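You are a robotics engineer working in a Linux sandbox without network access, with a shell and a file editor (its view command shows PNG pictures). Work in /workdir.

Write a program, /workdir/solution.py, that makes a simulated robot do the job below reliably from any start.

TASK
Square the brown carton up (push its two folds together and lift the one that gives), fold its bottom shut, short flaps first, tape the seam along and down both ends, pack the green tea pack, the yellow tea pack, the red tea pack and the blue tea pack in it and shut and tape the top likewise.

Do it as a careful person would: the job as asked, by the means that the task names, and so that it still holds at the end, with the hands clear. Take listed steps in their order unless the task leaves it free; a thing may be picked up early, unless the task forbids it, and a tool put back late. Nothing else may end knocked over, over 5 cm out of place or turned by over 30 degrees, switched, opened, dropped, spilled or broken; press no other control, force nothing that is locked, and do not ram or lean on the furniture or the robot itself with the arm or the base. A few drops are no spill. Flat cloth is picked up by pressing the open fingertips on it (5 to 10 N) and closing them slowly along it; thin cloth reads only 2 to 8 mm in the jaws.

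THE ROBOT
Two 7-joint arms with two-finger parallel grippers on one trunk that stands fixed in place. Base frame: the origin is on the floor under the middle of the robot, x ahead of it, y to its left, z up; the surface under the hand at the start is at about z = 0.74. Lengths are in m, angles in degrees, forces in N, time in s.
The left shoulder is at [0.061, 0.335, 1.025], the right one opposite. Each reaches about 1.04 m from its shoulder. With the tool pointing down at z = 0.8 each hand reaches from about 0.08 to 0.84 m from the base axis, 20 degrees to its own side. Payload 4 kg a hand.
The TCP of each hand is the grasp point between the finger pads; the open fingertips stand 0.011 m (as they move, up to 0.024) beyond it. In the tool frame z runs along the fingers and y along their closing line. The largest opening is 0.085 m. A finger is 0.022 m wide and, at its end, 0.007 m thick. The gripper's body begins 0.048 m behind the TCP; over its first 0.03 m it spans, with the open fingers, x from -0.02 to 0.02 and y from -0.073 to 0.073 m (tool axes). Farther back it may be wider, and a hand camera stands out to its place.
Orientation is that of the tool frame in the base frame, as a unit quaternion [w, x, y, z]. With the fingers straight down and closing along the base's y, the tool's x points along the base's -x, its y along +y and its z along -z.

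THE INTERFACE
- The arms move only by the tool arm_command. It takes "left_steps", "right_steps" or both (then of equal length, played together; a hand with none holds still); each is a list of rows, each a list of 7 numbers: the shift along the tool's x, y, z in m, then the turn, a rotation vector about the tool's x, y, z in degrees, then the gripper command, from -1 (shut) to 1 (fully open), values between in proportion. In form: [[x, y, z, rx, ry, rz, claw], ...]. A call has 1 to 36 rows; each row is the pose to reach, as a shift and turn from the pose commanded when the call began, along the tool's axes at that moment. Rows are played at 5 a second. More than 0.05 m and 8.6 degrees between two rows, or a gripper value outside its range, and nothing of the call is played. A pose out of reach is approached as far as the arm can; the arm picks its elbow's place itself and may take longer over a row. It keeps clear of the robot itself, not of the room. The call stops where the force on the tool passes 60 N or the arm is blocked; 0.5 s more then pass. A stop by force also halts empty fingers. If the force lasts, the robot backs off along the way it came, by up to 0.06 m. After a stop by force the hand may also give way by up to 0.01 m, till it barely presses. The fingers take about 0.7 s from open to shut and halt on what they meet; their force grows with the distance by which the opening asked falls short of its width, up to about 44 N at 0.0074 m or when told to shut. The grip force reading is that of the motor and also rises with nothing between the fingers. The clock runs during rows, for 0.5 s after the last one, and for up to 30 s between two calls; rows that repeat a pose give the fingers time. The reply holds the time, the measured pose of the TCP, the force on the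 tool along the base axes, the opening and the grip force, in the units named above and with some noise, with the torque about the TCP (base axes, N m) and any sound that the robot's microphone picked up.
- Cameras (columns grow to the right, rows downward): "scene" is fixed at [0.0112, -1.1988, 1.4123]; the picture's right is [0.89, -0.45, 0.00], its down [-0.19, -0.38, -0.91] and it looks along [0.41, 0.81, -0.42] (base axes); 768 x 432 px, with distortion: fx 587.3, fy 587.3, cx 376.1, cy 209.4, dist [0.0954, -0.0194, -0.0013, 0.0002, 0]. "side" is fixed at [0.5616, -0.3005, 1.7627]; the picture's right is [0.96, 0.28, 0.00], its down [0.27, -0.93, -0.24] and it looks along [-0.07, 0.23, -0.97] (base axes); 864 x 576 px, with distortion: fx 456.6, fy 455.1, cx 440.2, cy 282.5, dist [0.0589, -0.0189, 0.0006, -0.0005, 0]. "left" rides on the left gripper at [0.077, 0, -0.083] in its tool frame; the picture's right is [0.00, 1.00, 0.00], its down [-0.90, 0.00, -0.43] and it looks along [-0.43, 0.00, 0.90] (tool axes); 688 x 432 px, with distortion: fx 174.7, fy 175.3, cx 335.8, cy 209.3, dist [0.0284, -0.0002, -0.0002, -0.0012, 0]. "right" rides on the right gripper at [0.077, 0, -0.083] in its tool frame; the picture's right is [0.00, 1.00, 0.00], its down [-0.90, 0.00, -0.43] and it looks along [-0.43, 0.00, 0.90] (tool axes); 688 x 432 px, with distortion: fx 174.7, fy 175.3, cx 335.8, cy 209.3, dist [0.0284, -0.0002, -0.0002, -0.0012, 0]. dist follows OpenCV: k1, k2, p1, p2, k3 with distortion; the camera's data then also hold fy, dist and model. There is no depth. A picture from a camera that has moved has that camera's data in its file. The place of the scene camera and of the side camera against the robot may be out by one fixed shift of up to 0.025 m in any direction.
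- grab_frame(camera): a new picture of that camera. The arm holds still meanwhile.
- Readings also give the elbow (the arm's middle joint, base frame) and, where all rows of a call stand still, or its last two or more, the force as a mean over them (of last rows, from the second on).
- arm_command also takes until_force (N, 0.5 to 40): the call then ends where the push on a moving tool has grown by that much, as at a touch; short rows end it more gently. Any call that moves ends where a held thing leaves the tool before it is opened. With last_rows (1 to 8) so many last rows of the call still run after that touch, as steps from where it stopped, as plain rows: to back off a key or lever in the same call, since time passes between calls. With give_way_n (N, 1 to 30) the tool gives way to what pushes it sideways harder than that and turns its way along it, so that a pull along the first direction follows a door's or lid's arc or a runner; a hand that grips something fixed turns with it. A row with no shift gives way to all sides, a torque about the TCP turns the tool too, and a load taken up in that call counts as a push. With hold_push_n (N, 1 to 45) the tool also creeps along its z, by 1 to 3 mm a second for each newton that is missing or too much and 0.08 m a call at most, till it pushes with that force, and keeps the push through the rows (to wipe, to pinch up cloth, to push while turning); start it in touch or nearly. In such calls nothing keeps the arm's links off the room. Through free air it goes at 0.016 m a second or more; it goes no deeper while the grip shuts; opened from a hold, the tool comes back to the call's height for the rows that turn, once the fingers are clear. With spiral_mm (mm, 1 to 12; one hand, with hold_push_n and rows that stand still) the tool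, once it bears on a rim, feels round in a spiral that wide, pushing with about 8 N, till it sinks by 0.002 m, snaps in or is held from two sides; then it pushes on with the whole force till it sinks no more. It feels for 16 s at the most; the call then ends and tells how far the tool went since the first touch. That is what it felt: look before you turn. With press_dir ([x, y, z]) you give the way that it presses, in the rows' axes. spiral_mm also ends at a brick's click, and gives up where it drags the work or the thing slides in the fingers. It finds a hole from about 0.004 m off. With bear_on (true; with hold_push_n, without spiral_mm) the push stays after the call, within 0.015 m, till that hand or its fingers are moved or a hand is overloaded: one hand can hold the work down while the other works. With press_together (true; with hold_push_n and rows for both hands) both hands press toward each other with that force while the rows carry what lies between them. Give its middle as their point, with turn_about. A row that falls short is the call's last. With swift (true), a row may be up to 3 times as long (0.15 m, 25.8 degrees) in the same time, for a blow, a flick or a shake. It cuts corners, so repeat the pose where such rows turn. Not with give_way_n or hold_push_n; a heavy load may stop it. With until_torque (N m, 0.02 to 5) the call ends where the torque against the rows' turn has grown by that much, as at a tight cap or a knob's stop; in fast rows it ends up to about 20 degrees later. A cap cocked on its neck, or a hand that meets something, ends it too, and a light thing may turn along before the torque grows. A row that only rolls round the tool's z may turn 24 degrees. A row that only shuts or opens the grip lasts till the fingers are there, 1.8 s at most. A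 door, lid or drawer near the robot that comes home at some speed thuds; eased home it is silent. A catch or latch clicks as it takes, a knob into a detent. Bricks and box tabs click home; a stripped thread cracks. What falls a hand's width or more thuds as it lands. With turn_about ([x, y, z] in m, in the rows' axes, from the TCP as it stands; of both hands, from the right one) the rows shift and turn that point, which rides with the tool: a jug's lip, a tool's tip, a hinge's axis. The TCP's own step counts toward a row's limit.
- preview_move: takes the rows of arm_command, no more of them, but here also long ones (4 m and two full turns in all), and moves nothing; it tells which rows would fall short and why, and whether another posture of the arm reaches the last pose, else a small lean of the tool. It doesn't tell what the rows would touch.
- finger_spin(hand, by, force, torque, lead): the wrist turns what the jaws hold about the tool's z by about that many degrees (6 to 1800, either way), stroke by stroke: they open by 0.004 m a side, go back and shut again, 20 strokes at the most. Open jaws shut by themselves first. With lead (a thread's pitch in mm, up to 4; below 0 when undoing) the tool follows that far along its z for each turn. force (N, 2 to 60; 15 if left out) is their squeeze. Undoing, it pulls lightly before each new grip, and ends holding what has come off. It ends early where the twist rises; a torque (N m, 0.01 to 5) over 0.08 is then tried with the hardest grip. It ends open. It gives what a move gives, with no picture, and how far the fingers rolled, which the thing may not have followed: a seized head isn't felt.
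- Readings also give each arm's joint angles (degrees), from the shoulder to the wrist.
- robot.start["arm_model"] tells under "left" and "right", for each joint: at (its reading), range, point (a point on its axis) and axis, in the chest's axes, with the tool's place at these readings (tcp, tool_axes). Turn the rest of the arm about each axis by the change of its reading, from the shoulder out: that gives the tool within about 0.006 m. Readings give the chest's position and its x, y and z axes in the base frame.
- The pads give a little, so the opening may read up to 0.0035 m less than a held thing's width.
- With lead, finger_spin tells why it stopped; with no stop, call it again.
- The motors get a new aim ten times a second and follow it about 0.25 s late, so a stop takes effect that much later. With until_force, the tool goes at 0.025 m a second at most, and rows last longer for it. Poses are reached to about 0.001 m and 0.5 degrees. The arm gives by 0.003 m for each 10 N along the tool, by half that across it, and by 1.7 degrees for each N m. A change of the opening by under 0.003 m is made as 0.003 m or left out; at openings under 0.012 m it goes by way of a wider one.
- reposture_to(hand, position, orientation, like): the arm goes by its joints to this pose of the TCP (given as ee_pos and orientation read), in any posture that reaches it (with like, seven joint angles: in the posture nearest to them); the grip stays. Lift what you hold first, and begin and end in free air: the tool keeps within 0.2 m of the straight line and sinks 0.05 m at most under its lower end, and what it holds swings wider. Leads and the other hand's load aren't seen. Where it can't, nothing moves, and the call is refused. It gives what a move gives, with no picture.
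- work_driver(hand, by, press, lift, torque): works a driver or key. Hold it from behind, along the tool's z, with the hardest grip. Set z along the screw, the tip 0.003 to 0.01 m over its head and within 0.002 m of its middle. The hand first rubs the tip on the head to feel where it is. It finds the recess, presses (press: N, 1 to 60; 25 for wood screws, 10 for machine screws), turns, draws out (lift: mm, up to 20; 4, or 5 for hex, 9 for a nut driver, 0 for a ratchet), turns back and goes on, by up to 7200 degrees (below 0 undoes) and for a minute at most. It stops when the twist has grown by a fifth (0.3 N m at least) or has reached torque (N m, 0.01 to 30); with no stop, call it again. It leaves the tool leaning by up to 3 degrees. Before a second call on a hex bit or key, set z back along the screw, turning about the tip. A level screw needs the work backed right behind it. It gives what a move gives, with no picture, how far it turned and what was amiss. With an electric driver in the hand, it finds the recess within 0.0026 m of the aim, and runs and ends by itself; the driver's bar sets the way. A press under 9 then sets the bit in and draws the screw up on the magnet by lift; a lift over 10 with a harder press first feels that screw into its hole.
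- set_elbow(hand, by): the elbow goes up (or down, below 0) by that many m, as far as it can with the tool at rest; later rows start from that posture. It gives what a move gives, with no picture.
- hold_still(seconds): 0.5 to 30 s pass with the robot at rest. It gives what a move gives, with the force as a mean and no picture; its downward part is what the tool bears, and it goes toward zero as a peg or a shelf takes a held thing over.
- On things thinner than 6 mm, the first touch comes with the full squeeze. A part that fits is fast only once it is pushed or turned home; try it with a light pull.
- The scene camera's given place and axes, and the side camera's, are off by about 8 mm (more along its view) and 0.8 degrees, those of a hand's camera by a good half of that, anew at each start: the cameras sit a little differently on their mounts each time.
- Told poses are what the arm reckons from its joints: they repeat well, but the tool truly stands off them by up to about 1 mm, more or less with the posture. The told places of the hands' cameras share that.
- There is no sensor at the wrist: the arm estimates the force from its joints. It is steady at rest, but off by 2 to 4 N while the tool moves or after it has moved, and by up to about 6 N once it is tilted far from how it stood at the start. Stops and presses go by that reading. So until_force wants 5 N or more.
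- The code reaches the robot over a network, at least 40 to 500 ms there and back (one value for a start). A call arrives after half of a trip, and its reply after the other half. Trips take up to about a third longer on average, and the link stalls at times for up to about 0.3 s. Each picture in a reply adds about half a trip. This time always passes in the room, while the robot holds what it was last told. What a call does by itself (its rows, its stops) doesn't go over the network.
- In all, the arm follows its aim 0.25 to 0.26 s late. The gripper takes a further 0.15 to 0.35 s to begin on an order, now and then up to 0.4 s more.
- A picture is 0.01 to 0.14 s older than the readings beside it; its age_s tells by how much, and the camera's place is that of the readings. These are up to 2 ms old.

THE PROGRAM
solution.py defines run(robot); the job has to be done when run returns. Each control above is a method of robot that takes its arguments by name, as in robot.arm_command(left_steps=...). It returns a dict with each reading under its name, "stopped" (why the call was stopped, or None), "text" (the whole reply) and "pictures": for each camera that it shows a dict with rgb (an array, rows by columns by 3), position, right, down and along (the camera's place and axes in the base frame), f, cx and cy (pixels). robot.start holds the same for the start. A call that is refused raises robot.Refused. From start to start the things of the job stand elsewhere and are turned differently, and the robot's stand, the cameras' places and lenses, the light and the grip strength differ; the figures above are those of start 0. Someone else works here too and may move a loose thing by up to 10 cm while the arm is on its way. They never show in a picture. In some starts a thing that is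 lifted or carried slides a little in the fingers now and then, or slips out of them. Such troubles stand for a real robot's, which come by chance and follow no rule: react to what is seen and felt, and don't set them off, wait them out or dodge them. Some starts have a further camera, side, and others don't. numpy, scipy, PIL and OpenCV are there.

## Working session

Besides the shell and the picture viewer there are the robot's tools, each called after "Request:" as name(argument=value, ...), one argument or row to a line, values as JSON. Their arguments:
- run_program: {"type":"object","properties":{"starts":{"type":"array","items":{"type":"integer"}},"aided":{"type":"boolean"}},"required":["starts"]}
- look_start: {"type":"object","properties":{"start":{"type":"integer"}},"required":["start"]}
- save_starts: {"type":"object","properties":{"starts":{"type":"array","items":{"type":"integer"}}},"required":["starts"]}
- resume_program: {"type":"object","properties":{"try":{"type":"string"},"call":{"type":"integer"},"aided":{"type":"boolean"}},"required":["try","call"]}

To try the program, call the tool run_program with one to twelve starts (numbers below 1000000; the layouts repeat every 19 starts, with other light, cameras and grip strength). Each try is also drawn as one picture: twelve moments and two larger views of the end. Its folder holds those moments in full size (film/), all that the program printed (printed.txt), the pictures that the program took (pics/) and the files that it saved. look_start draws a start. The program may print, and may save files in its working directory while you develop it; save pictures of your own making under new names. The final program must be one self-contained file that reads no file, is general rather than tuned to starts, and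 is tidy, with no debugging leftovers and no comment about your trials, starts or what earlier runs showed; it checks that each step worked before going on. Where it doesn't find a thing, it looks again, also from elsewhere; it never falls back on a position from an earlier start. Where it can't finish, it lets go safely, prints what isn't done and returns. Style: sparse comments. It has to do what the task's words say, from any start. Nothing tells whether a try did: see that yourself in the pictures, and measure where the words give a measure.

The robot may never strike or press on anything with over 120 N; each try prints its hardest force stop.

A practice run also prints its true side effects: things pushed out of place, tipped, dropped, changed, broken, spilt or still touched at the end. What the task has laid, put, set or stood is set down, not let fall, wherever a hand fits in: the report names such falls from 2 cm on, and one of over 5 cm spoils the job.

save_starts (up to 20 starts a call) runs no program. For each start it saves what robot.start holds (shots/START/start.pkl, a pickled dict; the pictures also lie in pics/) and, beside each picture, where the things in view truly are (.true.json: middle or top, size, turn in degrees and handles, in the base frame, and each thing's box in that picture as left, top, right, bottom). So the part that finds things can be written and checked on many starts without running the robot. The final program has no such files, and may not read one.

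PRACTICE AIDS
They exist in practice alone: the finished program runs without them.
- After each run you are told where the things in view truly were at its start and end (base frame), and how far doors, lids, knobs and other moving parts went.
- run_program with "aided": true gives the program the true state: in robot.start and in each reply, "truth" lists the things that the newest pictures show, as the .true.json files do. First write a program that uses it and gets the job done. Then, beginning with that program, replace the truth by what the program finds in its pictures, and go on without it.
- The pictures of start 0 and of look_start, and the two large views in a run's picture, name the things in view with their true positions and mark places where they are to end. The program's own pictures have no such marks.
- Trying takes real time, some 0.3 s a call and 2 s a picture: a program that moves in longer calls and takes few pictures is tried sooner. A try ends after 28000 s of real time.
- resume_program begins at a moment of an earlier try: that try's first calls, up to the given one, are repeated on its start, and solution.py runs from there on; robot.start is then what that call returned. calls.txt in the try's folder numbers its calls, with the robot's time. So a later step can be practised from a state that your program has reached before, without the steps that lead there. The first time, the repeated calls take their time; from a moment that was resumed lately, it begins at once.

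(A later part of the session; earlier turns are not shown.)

```bash
cd /workdir; cat mk; cat sm; cat lg; cat lib.py; cat ed.py
```

```text
#!/usr/bin/env python3
"""./mk [last=N] [until=expr] [troubles=N] [run=44_start9 call=N] [probe=file]   or   ./mk final"""
import sys,glob,base64,pickle,py_compile,os
os.chdir('/workdir')
parts='base kin arms box cam shapes fit eyes room see bench folder taper packer job'.split()
src=''.join(open(f'src/{p}.py').read() for p in parts)
if sys.argv[1:]!=['final']:
    dev={k:(v if k in('run','until','probe') else eval(v)) for k,v in (a.split('=',1) for a in sys.argv[1:])}
    if 'run' in dev:
        d=glob.glob(f"runs/0*{dev['run']}")[0]
        dev['state']=base64.b64encode(open(f"{d}/state{dev['call']:03d}.pkl",'rb').read()).decode(); print('resume',d,'call',dev['call'])
    if dev.get('probe'): src+=open(f"dev/{dev['probe']}.py").read()
    src+=open('dev/wrap.py').read()+f'\nDEV = {dev!r}\n'
open('solution.py','w').write(src); py_compile.compile('solution.py',doraise=True)
#!/usr/bin/env python3
"""./sm [run]: summary of a batch"""
import sys,glob,re,os
os.chdir('/workdir')
n='%03d'%int(sys.argv[1]) if sys.argv[1:] else sorted(glob.glob('runs/*'))[-1][5:8]
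for d in sorted(glob.glob(f'runs/{n}_*')):
    t=open(d+'/log.txt').read(); ls=t.split('\n')
    print(d,' '.join(l.split()[2].replace('turn_','')[:4] for l in ls if l.startswith('==')),'| repost',t.count('reposture_to'),'cpu',(re.findall(r'cpu (\d+)',t) or [0])[-1])
    f=lambda p:[float(x) for x in re.findall(p,t)] or [0]
    print('   min score box %.2f pack %.2f gun %.2f heldgun %.2f heldpack %.2f stowed %.2f sweep %.2f'%tuple(min(f(p)) for p in (r'~ box (\S+)',r'~ pack \w+ (\S+)',r'~ gun (\S+)',r'held gun True (\S+)',r'held pack \w+ (\S+)',r'stowed (\S+)',r'sweep \w+ (\S+)')),*re.findall(r'~ tape (\S+)',t))
    call=''
    for i,l in enumerate(ls):
        if l[:1].isdigit(): call=l.split()[0]
        m=re.search(r'err (-?[\d.]+)(?:mm)? (-?[\d.]+)',l); h=re.search(r'held.*?\[(.*?)\] \[(.*?)\]',l)
        if l.startswith(('!!','END','STOP','REFUSED','DIVERGED','~ room','~ MOVED')) or 'open_up' not in l and re.search(r'thud|passed its limit|blocked|out of reach|leant|F[-\d,]*[3-9]\d[, ]',l) or m and max(abs(float(x)) for x in m.groups())>3 or h and max(abs(float(x)) for x in ' '.join(h.groups()).split())>10:
            print('  ',call,re.sub(r'\| [^>]*','',l)[:170])
        if l.startswith('CRASH'): print('\n'.join(ls[i:]))
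#!/usr/bin/env python3
"""./lg 46_start9 from_call to_call [width]"""
import sys,glob,re
d=glob.glob(f'/workdir/runs/0*{sys.argv[1]}')[0]; a,b=int(sys.argv[2]),int(sys.argv[3]); W=int((sys.argv[4:] or [165])[0]); call=0; last=''
for l in open(d+'/log.txt').read().split('\n'):
    if l[:1].isdigit(): call=int(l.split()[0])
    if a<=call<=min(b,a+90):
        m=re.search(r' \| [^>]*',l)
        if m:
            t=m.group().strip()
            if t==last: l=l.replace(m.group(),' ')
            last=t
        l=re.sub(r' w(89|90)\.\d f\[90 90 90 90\]','',l).replace('; the commanded pose is now the measured one','')
        l=re.sub(r'stopped in row (\d+) \((.)\w+ hand\): ',r'stop\1\2 ',l); l=re.sub(r'the force on the tool changed.*?(>|$)',r'touch\1',l); l=re.sub(r'the held thing left.*?(>|$)',r'left-tool\1',l)
        print(re.sub(r' \[\d+\]','',l,count=1)[:W])
import glob, os, pickle, json
for _f in ['base','kin','arms','box','cam','shapes','fit','eyes','room','see','bench','folder','taper','packer','job']:
    if os.path.exists(f'/workdir/src/{_f}.py'): exec(compile(open(f'/workdir/src/{_f}.py').read(),f'/workdir/src/{_f}.py','exec'))
np.set_printoptions(precision=4, suppress=True, linewidth=170)
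from PIL import Image, ImageDraw
def load(f): return pickle.load(open(f,'rb'))
def plane(v,F,x0,x1,y0,y1,res):
    xs=np.arange(x0,x1,res); ys=np.arange(y1,y0,-res)
    g=np.stack([*np.meshgrid(xs,ys),np.zeros((len(ys),len(xs)))],-1)
    return v.sample(carry(F,g))
def grid(im,x0,x1,y0,y1,res,step=0.01):
    im=im.copy()
    for x in np.arange(np.ceil(x0/step),x1/step):
        for y in np.arange(np.ceil(y0/step),y1/step):
            big=(x%5==0 and y%5==0)
            cv2.circle(im,(int(round((x*step-x0)/res)),int(round((y1-y*step)/res))),2 if big else 1,(0,255,255) if big else (255,255,255),-1)
            if big: cv2.putText(im,f'{x*step*1000:.0f},{y*step*1000:.0f}',(int((x*step-x0)/res)+3,int((y1-y*step)/res)-3),0,0.35,(0,255,255))
    return im
def save(im,f='/workdir/tmp/a.png'): Image.fromarray(np.clip(im,0,255).astype(np.uint8)).save(f)
_d=load('/workdir/shots/0/start.pkl')
CH={h:Chain(_d['arm_model'][h],pose(_d['chest position'])) for h in (L,R)}
Q0={h:np.radians(_d[h+'_joint angles']) for h in (L,R)}
def sind(a): return math.sin(math.radians(a))
def cosd(a): return math.cos(math.radians(a))
def tool_at(point, rot, local): return pose(np.array(point) - rot @ np.array(local), rot)
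def bestq(h,path):
    best=(-1,None)
    for q in CH[h].postures(path[0],Q0[h]):
        if CH[h].margin(q)<=best[0]: continue
        e,w,m=CH[h].follow(path,q)
        if w<1e-3 and m>best[0]: best=(m,q)
    return best
def leaning(to, deg, cam=1):
    to = unit(to)
    return turn(np.cross(Z, to), deg) @ aim(-Z, -cam * to)
def gun_at(p, way, lean):
    side = np.cross(-Z, -way)
    return pose(p, turn(np.cross(Z, way), lean) @ np.column_stack([-Z, -way, side]))
HAND0=np.array([(0,s*.045,0,.012) for s in (1,-1)]+[(0,s*.053,-.045,.021) for s in (1,-1)]+[(0,s*.035,-.07,.022) for s in (1,-1)]+[(.06,s*.028,-.16,.025) for s in (1,-1)]+[(0,0,-.075,.03),(0,0,-.11,.042),(0,0,-.15,.042),(0,0,-.19,.04),(0,0,-.23,.04),(0,0,-.27,.045),(0,0,-.31,.055),(.083,0,-.097,.022),(-.045,0,-.115,.027)])
GUN=np.array([(-.275,.031,0,.028),(-.23,.031,0,.025),(-.185,.031,0,.025),(-.1,.057,0,.058),(-.04,.01,0,.03),(0,0,0,.027)])
def put(T,S): return np.column_stack([carry(T,S[:,:3]),S[:,3]])
def balls(h,q):
    T,p,a=CH[h].forward(q)
    t=np.linspace(0,1,6)[1:-1,None]
    arm=np.vstack([np.c_[p[1]+(p[3]-p[1])*t,[.05]*4],np.c_[p[3]+(p[5]-p[3])*t,[.045]*4],[[*p[1],.07],[*p[3],.07],[*p[0],.05]]])
    return np.vstack([put(T,HAND0),arm])
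def gapof(A,B):
    return (np.linalg.norm(A[:,None,:3]-B[None,:,:3],axis=2)-A[:,None,3]-B[None,:,3]).min()
def track(h,path,q):
    out=[]
    for T in path:
        q,m=CH[h].solve(T,q,8)
        if m>1e-3: return None
        out.append(q)
    return out
def stretch(h,T):
    return np.linalg.norm(T[:3,3]-0.31*T[:3,2]-CH[h].points[1])
def ends(f,res=0.0005):
    v=view(f); p=v.p; B=Box(**p['guess']).frame(); s=1 if carry(inv(B),v.T[:3,3])[0]>0 else -1
    F=B@pose((s*0.1035,0,0),np.column_stack([s*Y,Z,s*X]))
    return plane(v,F,-.085,.085,-.06,.07,res)

_w=open('/workdir/dev/wrap.py').read()
exec(_w[_w.index('def true_box'):_w.index('class Spy')]); exec(_w[_w.index('def true_gun'):_w.index('class Aided')])
def view(f,n=None):
    if n is not None: f=glob.glob(f'/workdir/runs/0*{f}*/v{n:03d}.pkl')[0]
    p=load(f); v=View(p,p['cam'],np.vstack([CH[h].balls(p['joints'][h],p['gaps'][h],p['hands'][h]) for h in (L,R)]))
    m=os.path.dirname(f)+'/mount.pkl'
    v.T=v.T@(load(m)[p['cam']] if os.path.exists(m) else p['mount']); v.p=p; v.name=f[-20:-4]
    return v
def overlay(v,solids,size=(440,330),others=(),im=None):
    pts=np.vstack([carry(T,s.points) for s,T in solids]); e=np.vstack([s.ways for s,T in solids]).any(1)
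    px=v.pixels(pts[seen(v,solids,others)&e])
    if not len(px): return cv2.resize(v.rgb,size)
    lo,hi=px.min(0)-10,px.max(0)+10; k=min(np.array(size)/(hi-lo)); o=np.array(size)/2-k*(lo+hi)/2
    out=cv2.warpAffine(np.uint8(255*(v.rgb/255)**.75) if im is None else im,np.array([[k,0,o[0]],[0,k,o[1]]]),size,flags=cv2.INTER_CUBIC)
    for q in px*k+o: cv2.circle(out,tuple(np.round(q).astype(int)),1,(0,255,255),-1)
    cv2.putText(out,v.name,(2,10),0,.35,(255,255,0))
    return out
def sheet(ims,cols):
    ims=list(ims); ims+=[ims[0]*0]*(-len(ims)%cols)
    save(np.vstack([np.hstack(ims[i:i+cols]) for i in range(0,len(ims),cols)]))
def views(d,step=None):
    fs=sorted(glob.glob(f'/workdir/runs/0*{d}/v*.pkl'))
    return [view(f) for f in fs if step is None or load(f)['step'].split()[0] in str(step).split(',')]

exec(_w[_w.index('def plain'):_w.index('def freeze')])
class Fake:
    Refused=KeyError
    start=_d
def job_at(run,call):
    st=load(glob.glob(f'/workdir/runs/0*{run}/state{call:03d}.pkl')[0]); j=Job(Fake()); vars(j).update(alive(st['d'])); j.arms.aim=st['aim']; return j
def states(run): return sorted(int(f[-7:-4]) for f in glob.glob(f'/workdir/runs/0*{run}/state*.pkl'))
def views_between(run,a,b): return [view(f) for f in sorted(glob.glob(f'/workdir/runs/0*{run}/v*.pkl')) if a<int(f[-7:-4])<=b]
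def sub(f,a,b):
    p=f if '/' in f else f'/workdir/src/{f}.py'; s=open(p).read()
    assert s.count(a)==1,(f,s.count(a),a[:60]); open(p,'w').write(s.replace(a,b))
def span(f,a,z,b):
    p=f if '/' in f else f'/workdir/src/{f}.py'; s=open(p).read()
    i=s.index(a); j=s.index(z,i+len(a)) if z else len(s); open(p,'w').write(s[:i]+b+s[j:])
```

```bash
cd /workdir; cat src/base.py src/kin.py src/arms.py src/box.py src/cam.py
```

```text
import collections
import contextlib
import dataclasses
import functools
import itertools
import math
import re

import cv2
import numpy as np
from scipy import ndimage, optimize
from scipy.spatial.transform import Rotation as Rot

L, R = "left", "right"
X, Y, Z = np.eye(3)
SIDES = ((L, -1), (R, 1))
TABLE, OPEN = 0.74, 0.085


class Trouble(Exception):
    """A step did not go as planned."""


def vec(*a):
    return np.array(a, float)


def sind(deg):
    return math.sin(math.radians(deg))


def cosd(deg):
    return math.cos(math.radians(deg))


def wrap(deg, period=360):
    return (deg + period / 2) % period - period / 2


def bearing(v):
    return math.degrees(math.atan2(v[1], v[0]))


def unit(v):
    return np.asarray(v, float) / np.linalg.norm(v)


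def turn(axis, deg):
    return Rot.from_rotvec(unit(axis) * math.radians(deg)).as_matrix()


def pose(p=(0, 0, 0), rot=None):
    T = np.eye(4)
    T[:3, 3] = p
    if rot is not None:
        T[:3, :3] = rot
    return T


def level(x, y, z, yaw):
    return pose((x, y, z), turn(Z, yaw))


def inv(T):
    return pose(-T[:3, :3].T @ T[:3, 3], T[:3, :3].T)


def carry(T, pts):
    return np.asarray(pts, float) @ T[:3, :3].T + T[:3, 3]


def shifted(T, d):
    return pose(T[:3, 3] + d, T[:3, :3])


def about(point, axis, deg):
    rot = turn(axis, deg)
    return pose(np.asarray(point, float) - rot @ np.asarray(point, float), rot)


def aim(z, x):
    """Tool axes with the fingers along z and the camera on the side of x."""
    z = unit(z)
    x = unit(np.asarray(x, float) - z * np.dot(x, z))
    return np.column_stack([x, np.cross(z, x), z])


def tool_at(point, rot, local):
    """The pose with these axes that puts its own point `local` on `point`."""
    return pose(np.asarray(point, float) - rot @ np.asarray(local, float), rot)


def rotvec(rot):
    return Rot.from_matrix(rot).as_rotvec()


def apart(A, B):
    return (np.linalg.norm(A[:3, 3] - B[:3, 3]),
            math.degrees(np.linalg.norm(rotvec(A[:3, :3].T @ B[:3, :3]))))


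def off(A, B):
    """How far two poses lie apart, with a degree counted as 2 mm."""
    return np.dot(apart(A, B), (1, 0.002))


def blend(A, B, t):
    rot = A[:3, :3] @ Rot.from_rotvec(t * rotvec(A[:3, :3].T @ B[:3, :3])).as_matrix()
    return pose(A[:3, 3] * (1 - t) + B[:3, 3] * t, rot)


def tip(gap):
    """How far the fingertips stand beyond the TCP."""
    return float(np.interp(gap, (0, 0.02, 0.05, 0.075, OPEN), (0.024, 0.0238, 0.0205, 0.0144, 0.011)))


def hand_balls(T, gap):
    """The hand as balls, its camera first: rows of x, y, z and radius."""
    fingers = [(0, s * y, z, r) for s in (1, -1) for y, z, r in (
        (gap / 2 + 0.003, tip(gap) - 0.008, 0.014), (gap / 2 + 0.008, tip(gap) - 0.03, 0.018),
        (gap / 4 + 0.031, -0.042, 0.023), (0.03, -0.062, 0.025))]
    body = [(0, 0, -0.08, 0.035)] + [(0, 0, z, 0.045) for z in np.arange(-0.12, -0.32, -0.045)]
    balls = np.array([(0.083, 0, -0.095, 0.022)] + fingers + body)
    return np.column_stack([carry(T, balls[:, :3]), balls[:, 3]])


def skew(a):
    return np.array([[0, -a[2], a[1]], [a[2], 0, -a[0]], [-a[1], a[0], 0]])


class Chain:
    """Kinematics of one arm, from the model that the robot gives."""

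    def __init__(self, model, chest):
        self.zero = np.radians(model["at"])
        self.low, self.high = np.radians(np.array(model["range"])).T
        self.points = carry(chest, model["point"])
        self.axes = np.array([unit(chest[:3, :3] @ a) for a in model["axis"]])
        self.k = np.array([skew(a) for a in self.axes])
        self.kk = self.k @ self.k
        axes = Rot.from_matrix(np.array(model["tool_axes"]).T).as_matrix()
        self.tool = chest @ pose(model["tcp"], axes)

    def forward(self, q):
        d = q - self.zero
        steps = np.eye(3) + np.sin(d)[:, None, None] * self.k + (1 - np.cos(d))[:, None, None] * self.kk
        rot, off = np.eye(3), np.zeros(3)
        points, axes = np.empty((7, 3)), np.empty((7, 3))
        for i in range(7):
            points[i], axes[i] = rot @ self.points[i] + off, rot @ self.axes[i]
            rot = rot @ steps[i]
            off = points[i] - rot @ self.points[i]
        return pose(off, rot) @ self.tool, points, axes

    def balls(self, q, gap=OPEN, tool=None):
        T, points, _ = self.forward(q)
        links = np.vstack([np.linspace(points[i], points[i + 2], 7) for i in (1, 3)])
        return np.vstack([hand_balls(T if tool is None else tool, gap)[1:], np.column_stack([links, [0.055] * 14])])

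    def solve(self, T, q, rounds=30, free=False):
        """Joints near q that reach T, and how far they miss it."""
        q = np.array(q, float)
        for _ in range(rounds):
            at, points, axes = self.forward(q)
            err = np.r_[T[:3, 3] - at[:3, 3], 0.3 * rotvec(T[:3, :3] @ at[:3, :3].T)]
            miss = np.linalg.norm(err)
            if miss < 2e-4:
                break
            J = np.vstack([np.cross(axes, at[:3, 3] - points).T, 0.3 * axes.T])
            dq = J.T @ np.linalg.solve(J @ J.T + 4e-4 * np.eye(6), err)
            q = q + dq * min(1, 0.4 / (np.abs(dq).max() + 1e-9))
            if not free:
                q = np.clip(q, self.low, self.high)
        return q, miss

    def margin(self, q):
        """Degrees left to the nearest joint stop; an elbow that is low, near the trunk or swung inward counts alike."""
        _, shoulder, _, elbow, _, wrist, _ = self.forward(q)[1]
        a, b = elbow - shoulder, wrist - shoulder
        inward = (a[0] * b[1] - a[1] * b[0]) / math.hypot(*b[:2]) * np.sign(shoulder[1])
        return min(math.degrees(min((q - self.low).min(), (self.high - q).min())), 100 * (0.22 - inward),
                   200 * (np.linalg.norm(elbow[:2]) - 0.13), 200 * (elbow[2] - TABLE - 0.2))

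    def follow(self, path, q):
        """The joints at the end of a path and the least margin on it, below zero if it falls short."""
        least = 180.0
        for T in path:
            q, miss = self.solve(T, q, 8)
            least = min(least, self.margin(q) if miss < 1e-3 else -1000 * miss)
        return q, least

    def eased(self, T):
        """T with the hand leant toward the shoulder as far as an easy reach needs."""
        shoulder = self.points[1]
        upper, fore = (np.linalg.norm(self.points[i + 2] - self.points[i]) for i in (1, 3))
        for _ in range(10):
            out = T[:3, 3] - 0.31 * T[:3, 2] - shoulder
            far = np.linalg.norm(out)
            bend = math.degrees(math.acos(np.clip((far ** 2 + fore ** 2 - upper ** 2) / (2 * far * fore), -1, 1)))
            if far < 0.7 and unit(turn(np.cross(Z, out), bend) @ out) @ T[:3, 2] > cosd(103):
                break
            T = pose(T[:3, 3], turn(np.cross(T[:3, 2], T[:3, 3] - shoulder), 5) @ T[:3, :3])
        return T

    def postures(self, T, q):
        """Joint sets that reach T, with the elbow swung round and the wrist both ways."""
        found = []
        out = math.atan2(*(T[:3, 3] - 0.31 * T[:3, 2] - self.points[1])[1::-1]) * self.axes[0][2]
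        for seed in (q, [out, 0.6, 0, 1.5, 0, 1, 0], [out, 0.6, 0, 1.5, 1.5, 1, 1.5], [out, 0.6, 0, 1.5, -1.5, 1, -1.5]):
            first, miss = self.solve(T, seed, 40, free=True)
            if miss < 1e-3 and first[3] > 0:
                break
        else:
            return []
        for sense in (1, -1):
            now, way = first, None
            for _ in range(14):
                now, miss = self.solve(T, now, 4, free=True)
                at, points, axes = self.forward(now)
                if way is not None or sense > 0:
                    upright = now if now[1] > 0 else now * (1, -1, 1, 1, 1, 1, 1) + vec(1, 0, 1, 0, 0, 0, 0) * math.pi
                    for c in (upright, upright * (1, 1, 1, 1, 1, -1, 1) + vec(0, 0, 0, 0, 1, 0, 1) * math.pi):
                        c = (c + math.pi) % (2 * math.pi) - math.pi
                        if miss < 1e-3 and self.margin(c) > 0:
                            found.append(c)
                null = np.linalg.svd(np.vstack([np.cross(axes, at[:3, 3] - points).T, axes.T]))[2][-1]
                way = null * (sense if way is None else np.sign(null @ way))
                now = now + 0.35 * way
        return found


def swing(A, B, extra=0):
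    """Poses from A to B; the roll about the fingers takes that many more full turns."""
    tip = np.cross(A[:3, 2], B[:3, 2])
    lean = math.atan2(np.linalg.norm(tip), A[:3, 2] @ B[:3, 2])
    tip = tip / (np.linalg.norm(tip) + 1e-12) * lean
    rest = (Rot.from_rotvec(tip).as_matrix() @ A[:3, :3]).T @ B[:3, :3]
    roll = math.degrees(math.atan2(rest[1, 0], rest[0, 0])) + 360 * extra
    n = max(1, math.ceil(math.hypot(roll, math.degrees(lean)) / 8.4), math.ceil(apart(A, B)[0] / 0.048))
    return [pose(A[:3, 3] * (1 - t) + B[:3, 3] * t,
                 Rot.from_rotvec(tip * t).as_matrix() @ A[:3, :3] @ turn(Z, roll * t))
            for t in np.arange(1, n + 1) / n]


def stepped(way, shift=0.05, angle=12):
    """The poses of a way after its first, with more put between them."""
    out = []
    for A, B in zip(way, way[1:]):
        d, a = apart(A, B)
        n = max(1, math.ceil(d / shift), math.ceil(a / angle))
        out += [blend(A, B, (k + 1) / n) for k in range(n)]
    return out


def raised(T, z):
    return shifted(T, max(0, z - T[2, 3]) * Z)


def worth(margin):
    return min(margin, 12 + 0.1 * margin)


class Arms:
    """Moves the hands along poses that are given in the base frame."""

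    def __init__(self, robot):
        self.robot, self.last = robot, robot.start
        chest = pose(self.last["chest position"], np.array(self.last["chest axes"]).T)
        self.chain = {h: Chain(self.last["arm_model"][h], chest) for h in (L, R)}
        self.aim = {h: self.at(h) for h in (L, R)}
        self.opening = {L: OPEN, R: OPEN}

    def at(self, h):
        w, x, y, z = self.last[h + "_orientation"]
        return pose(self.last[h + "_ee_pos"], Rot.from_quat([x, y, z, w]).as_matrix())

    def squeeze(self, h):
        return self.last[h + "_grasp_force"]

    def gap(self, h):
        return self.last[h + "_finger_gap"]

    def joints(self, h):
        return np.radians(self.last[h + "_joint angles"])

    def balls(self, h):
        return self.chain[h].balls(self.joints(h), self.gap(h), self.at(h))

    def above(self, h, T, z):
        return self.chain[h].eased(raised(T, z))

    def wait(self, seconds):
        self.last = self.robot.hold_still(seconds=seconds)

    def row(self, h, T):
        step = inv(self.aim[h]) @ T
        claw = np.clip(2 * self.opening[h] / OPEN - 1, -1, 1)
        return [float(v) for v in (*step[:3, 3], *np.degrees(rotvec(step[:3, :3])), claw)]

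    def move(self, ways, speed=0.2, spin=40, slack=0.01, **options):
        """Takes the hands together through their poses; true if it ended early at a touch."""
        ways = {h: [self.aim[h]] + (w if isinstance(w, list) else [w]) for h, w in ways.items()}
        rows = []
        for i in range(min(len(w) for w in ways.values()) - 1):
            far = np.max([apart(w[i], w[i + 1]) for w in ways.values()], 0)
            n = max(1, math.ceil(5 * max(far[0] / speed, far[1] / spin) - 1e-6))
            rows += [{h: blend(w[i], w[i + 1], (k + 1) / n) for h, w in ways.items()} for k in range(n)]
        while rows:
            part = rows[:36]
            steps = {h + "_steps": [self.row(h, r[h]) for r in part] for h in part[0]}
            self.last = self.robot.arm_command(**steps, **options)
            why, text = self.last["stopped"] or "", self.last["text"]
            wanted = self.aim | part[-1]
            self.aim = {h: self.at(h) if why or h + " hand out of reach" in text else T for h, T in wanted.items()}
            if "as was asked" in why:
                return True
            if "left the tool" in why:
                # Also told when a push merely ends, so the grip is checked by the steps themselves.
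                rest = rows[int(re.search(r"\d+", why).group()) - 1:] or rows[-1:]
                ways = {h: [r.get(h, T) for r in rest] for h, T in wanted.items()}
                return self.move(ways, speed, spin, slack, **options)
            if why or max(off(self.aim[h], T) for h, T in part[-1].items()) > slack:
                raise Trouble(why or "a pose was out of reach")
            rows = rows[36:]
        return False

    def grip(self, gaps):
        self.opening.update(gaps)
        self.move({h: self.aim[h] for h in gaps})

    def posture(self, h, way):
        """A posture that follows the way, not needlessly far from the present one, and its margin."""
        chain, path, now = self.chain[h], way[:1] + stepped(way), self.joints(h)
        best = -1e9, -1e9, now
        for q in chain.postures(way[0], now):
            cost = np.abs(q - now).max() + 5 * (q[5] * now[5] < -0.8)
            if worth(chain.margin(q)) - cost > best[0]:
                margin = chain.follow(path, q)[1]
                best = max(best, (worth(margin) - cost, margin, q), key=lambda b: b[0])
        return best[1:]

    def reposture(self, h, T, q, splits=2):
        """Goes by the joints; where that is refused, by way of a posture half way there."""
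        x, y, z, w = Rot.from_matrix(T[:3, :3]).as_quat()
        try:
            self.last = self.robot.reposture_to(hand=h, position=T[:3, 3].tolist(), orientation=[w, x, y, z],
                                                like=np.degrees(q).tolist())
        except self.robot.Refused:
            if not splits:
                raise Trouble(f"the {h} arm found no way to its next posture") from None
            half = (self.joints(h) + q) / 2
            while self.chain[h].forward(half)[0][2, 3] < TABLE + 0.4 and half[1] > -0.5:
                half[1] -= 0.1
            self.reposture(h, self.chain[h].forward(half)[0], half, splits - 1)
            return self.reposture(h, T, q, splits - 1)
        self.aim[h] = T
        if self.last["stopped"]:
            self.aim = {h: self.at(h) for h in self.aim}
            raise Trouble(self.last["stopped"])

    def lead_in(self, h, way):
        """The best path to the start of the way in the present posture, and the margin over both."""
        paths = [swing(self.aim[h], way[0], extra) for extra in (0, 1, -1)]
        return max(((p, self.chain[h].follow(p + stepped(way), self.joints(h))[1]) for p in paths), key=lambda f: f[1])

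    def begin(self, ways, gaps=None, afresh=False):
        """Brings each hand to the start of its way, in a posture that can follow all of it."""
        def aside(h, T):
            return self.above(h, shifted(T, -0.1 * dict(SIDES)[h] * (len(ways) - 1) * Y), TABLE + 0.35)

        changes = {}
        for h, way in ways.items():
            margin = 0 if afresh else self.lead_in(h, way)[1]
            if margin < 7:
                better, q = self.posture(h, [aside(h, way[0])] + way)
                if better > margin + 2:
                    changes[h] = aside(h, way[0]), q
        if changes:
            self.move({h: aside(h, self.aim[h]) for h in ways}, slack=0.1)
        for h, change in changes.items():
            self.reposture(h, *change)
        paths = {h: self.lead_in(h, way)[0] for h, way in ways.items()}
        n = max(len(p) for p in paths.values())
        self.opening.update(gaps or {})
        try:
            self.move({h: p + p[-1:] * (n - len(p)) for h, p in paths.items()}, 0.249, 42.9)
        except Trouble:
            if afresh or self.last["stopped"]:
                raise
            self.begin(ways, afresh=True)


LONG, WIDE, CARD = 0.2, 0.14, 0.0035
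HALF = (vec(LONG, WIDE) + CARD) / 2
HINGE, FLAP, SLOT = (0.047, 0.0505), 0.072, 0.0055
LID = HINGE[1] + CARD / 2
PACK = (0.07, 0.052, 0.08)
RESTS = (PACK, (PACK[0], PACK[2], PACK[1]), (PACK[1], PACK[2], PACK[0]))
COLOURS = ("green", "yellow", "red", "blue")
ROLLER = 0.012
UNFOLDED, FOLDED, SHUT = (0, 0, 0, 0), (86, 86, 36, 42), (90, 90, 90, 90)


@dataclasses.dataclass
class Box:
    """The carton. Its x runs along the long walls, its z toward the end that is worked on.

    `flaps` and `taped` tell of that end; `sealed` tells that the other end is finished.
    """

    x: float
    y: float
    yaw: float
    wall: float = 2
    flaps: tuple = UNFOLDED
    lying: bool = True
    sealed: bool = False
    taped: bool = False

    def but(self, **changes):
        return dataclasses.replace(self, **changes)

    def sheared(self, wall):
        """With another angle between the walls; one that lies on the table stays in its place."""
        shift = WIDE / 2 * (cosd(wall) - cosd(self.wall)) * self.lying
        return self.but(x=self.x + shift * cosd(self.yaw), y=self.y + shift * sind(self.yaw), wall=wall)

    def near(self, place, far, angle):
        return math.hypot(self.x - place["x"], self.y - place["y"]) < far and abs(wrap(self.yaw - place["yaw"])) < angle

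    def middle(self):
        if self.lying:
            height = CARD + WIDE / 2 * sind(self.wall)
        else:
            height = LID if self.sealed else HINGE[1] + FLAP - 0.001
        return level(self.x, self.y, TABLE + height, self.yaw)

    def frame(self):
        return self.middle() @ pose(rot=turn(X, 90 * self.lying))


@dataclasses.dataclass
class Pack:
    """A tea pack, with its sizes along its own level axes and upward."""

    x: float
    y: float
    yaw: float
    size: tuple = PACK
    floor: float = TABLE

    def middle(self):
        return level(self.x, self.y, self.floor + self.size[2] / 2, self.yaw)


def flap_frame(i, angle):
    """On the hinge of flap i (-x, +x, -y, +y): z runs up the flap, x out of its outer face."""
    return level(0, 0, 0, (180, 0, -90, 90)[i]) @ pose((HALF[i // 2], 0, HINGE[i // 2]), turn(Y, -angle))


class View:
    """One picture, freed of its distortion, with its camera."""

    BINS = 12

    def __init__(self, pic, hand, arms=np.zeros((0, 4))):
        self.K = np.array([[pic["f"], 0, pic["cx"]], [0, pic.get("fy", pic["f"]), pic["cy"]], [0, 0, 1]])
        rgb = np.asarray(pic["rgb"], np.uint8)
        self.size = np.array(rgb.shape[1::-1])
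        maps = cv2.initUndistortRectifyMap(self.K, vec(*pic.get("dist", [0] * 5)), None, self.K, self.size, cv2.CV_32F)
        self.rgb = cv2.remap(rgb, *maps, cv2.INTER_CUBIC, borderMode=cv2.BORDER_REPLICATE)
        self.valid = cv2.remap(np.ones(rgb.shape[:2], np.float32), *maps, cv2.INTER_LINEAR)
        axes = np.column_stack([pic["right"], pic["down"], pic["along"]])
        self.T = pose(pic["position"], Rot.from_matrix(axes).as_matrix())
        self.hand, self.arms, self.maps = hand, arms, {}

    def matrix(self):
        return self.K @ inv(self.T)[:3]

    def pixels(self, pts):
        q = carry(self.matrix(), pts)
        return np.where(q[..., 2:] > 0.01, q[..., :2] / np.maximum(q[..., 2:], 0.01), -99)

    def sample(self, pts, image=None):
        return pick(self.rgb if image is None else image, *np.moveaxis(self.pixels(pts), -1, 0))

    def shows(self, pts):
        """Which points are in the picture and not behind an arm."""
        rays, balls = pts - self.T[:3, 3], self.arms[:, :3] - self.T[:3, 3]
        far = np.linalg.norm(rays, axis=-1, keepdims=True)
        along = (rays / far) @ balls.T
        hidden = (along > 0) & (along < far) & ((balls ** 2).sum(1) - along ** 2 < self.arms[:, 3] ** 2)
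        return (self.sample(pts, self.valid) > 0.99) & ~hidden.any(-1)

    def edges(self, slack):
        """How much each pixel looks like an edge, for each direction, stacked into one tall picture."""
        if slack not in self.maps:
            if slack:
                self.maps[slack] = cv2.dilate(self.edges(0), cv2.getStructuringElement(cv2.MORPH_ELLIPSE, (2 * slack + 1,) * 2))
                return self.maps[slack]
            light = np.log(cv2.GaussianBlur(self.rgb.astype(np.float32), (0, 0), 0.6) + 14)
            tint = cv2.GaussianBlur(light - light.mean(2, keepdims=True), (0, 0), 0.7)
            layers = np.dstack([light.mean(2), 1.5 * tint])
            gx, gy = (cv2.Scharr(layers, -1, i, 1 - i) / 32 for i in (1, 0))
            xx, xy, yy = (gx * gx).sum(2), (gx * gy).sum(2), (gy * gy).sum(2)
            power = xx + yy + 1e-9
            peak = np.sqrt(power / (0.5 * power + 0.5 * cv2.dilate(power, np.ones((5, 5))) + 0.02 ** 2)) ** 3
            planes = []
            for a in np.arange(self.BINS) * 180 / self.BINS:
                share = (xx * sind(a) ** 2 - xy * sind(2 * a) + yy * cosd(a) ** 2) / power
                planes.append(peak * np.maximum(1 - 4 * (1 - share), 0))
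            self.maps[0] = np.vstack(planes)
        return self.maps[slack]

    def hue(self, name):
        """How well each pixel has that colour."""
        if name not in self.maps:
            h, s, v = cv2.split(cv2.cvtColor(cv2.GaussianBlur(self.rgb.astype(np.float32), (0, 0), 0.8) + 2, cv2.COLOR_RGB2HSV))
            middle, spread, pale = HUES[name]
            self.maps[name] = (np.clip(3 - 2 * np.abs(wrap(h - middle)) / spread, 0, 1)
                               * np.clip((s - pale) / 0.1, 0, 1) * np.clip((v - 10) / 10, 0, 1))
        return self.maps[name]


def pick(image, u, v):
    u2, v2 = (np.atleast_2d(np.asarray(a, np.float32)) for a in (u, v))
    if not u2.size:
        return np.zeros(np.shape(u) + image.shape[2:])
    return cv2.remap(image, u2, v2, cv2.INTER_LINEAR).reshape(np.shape(u) + image.shape[2:])
```

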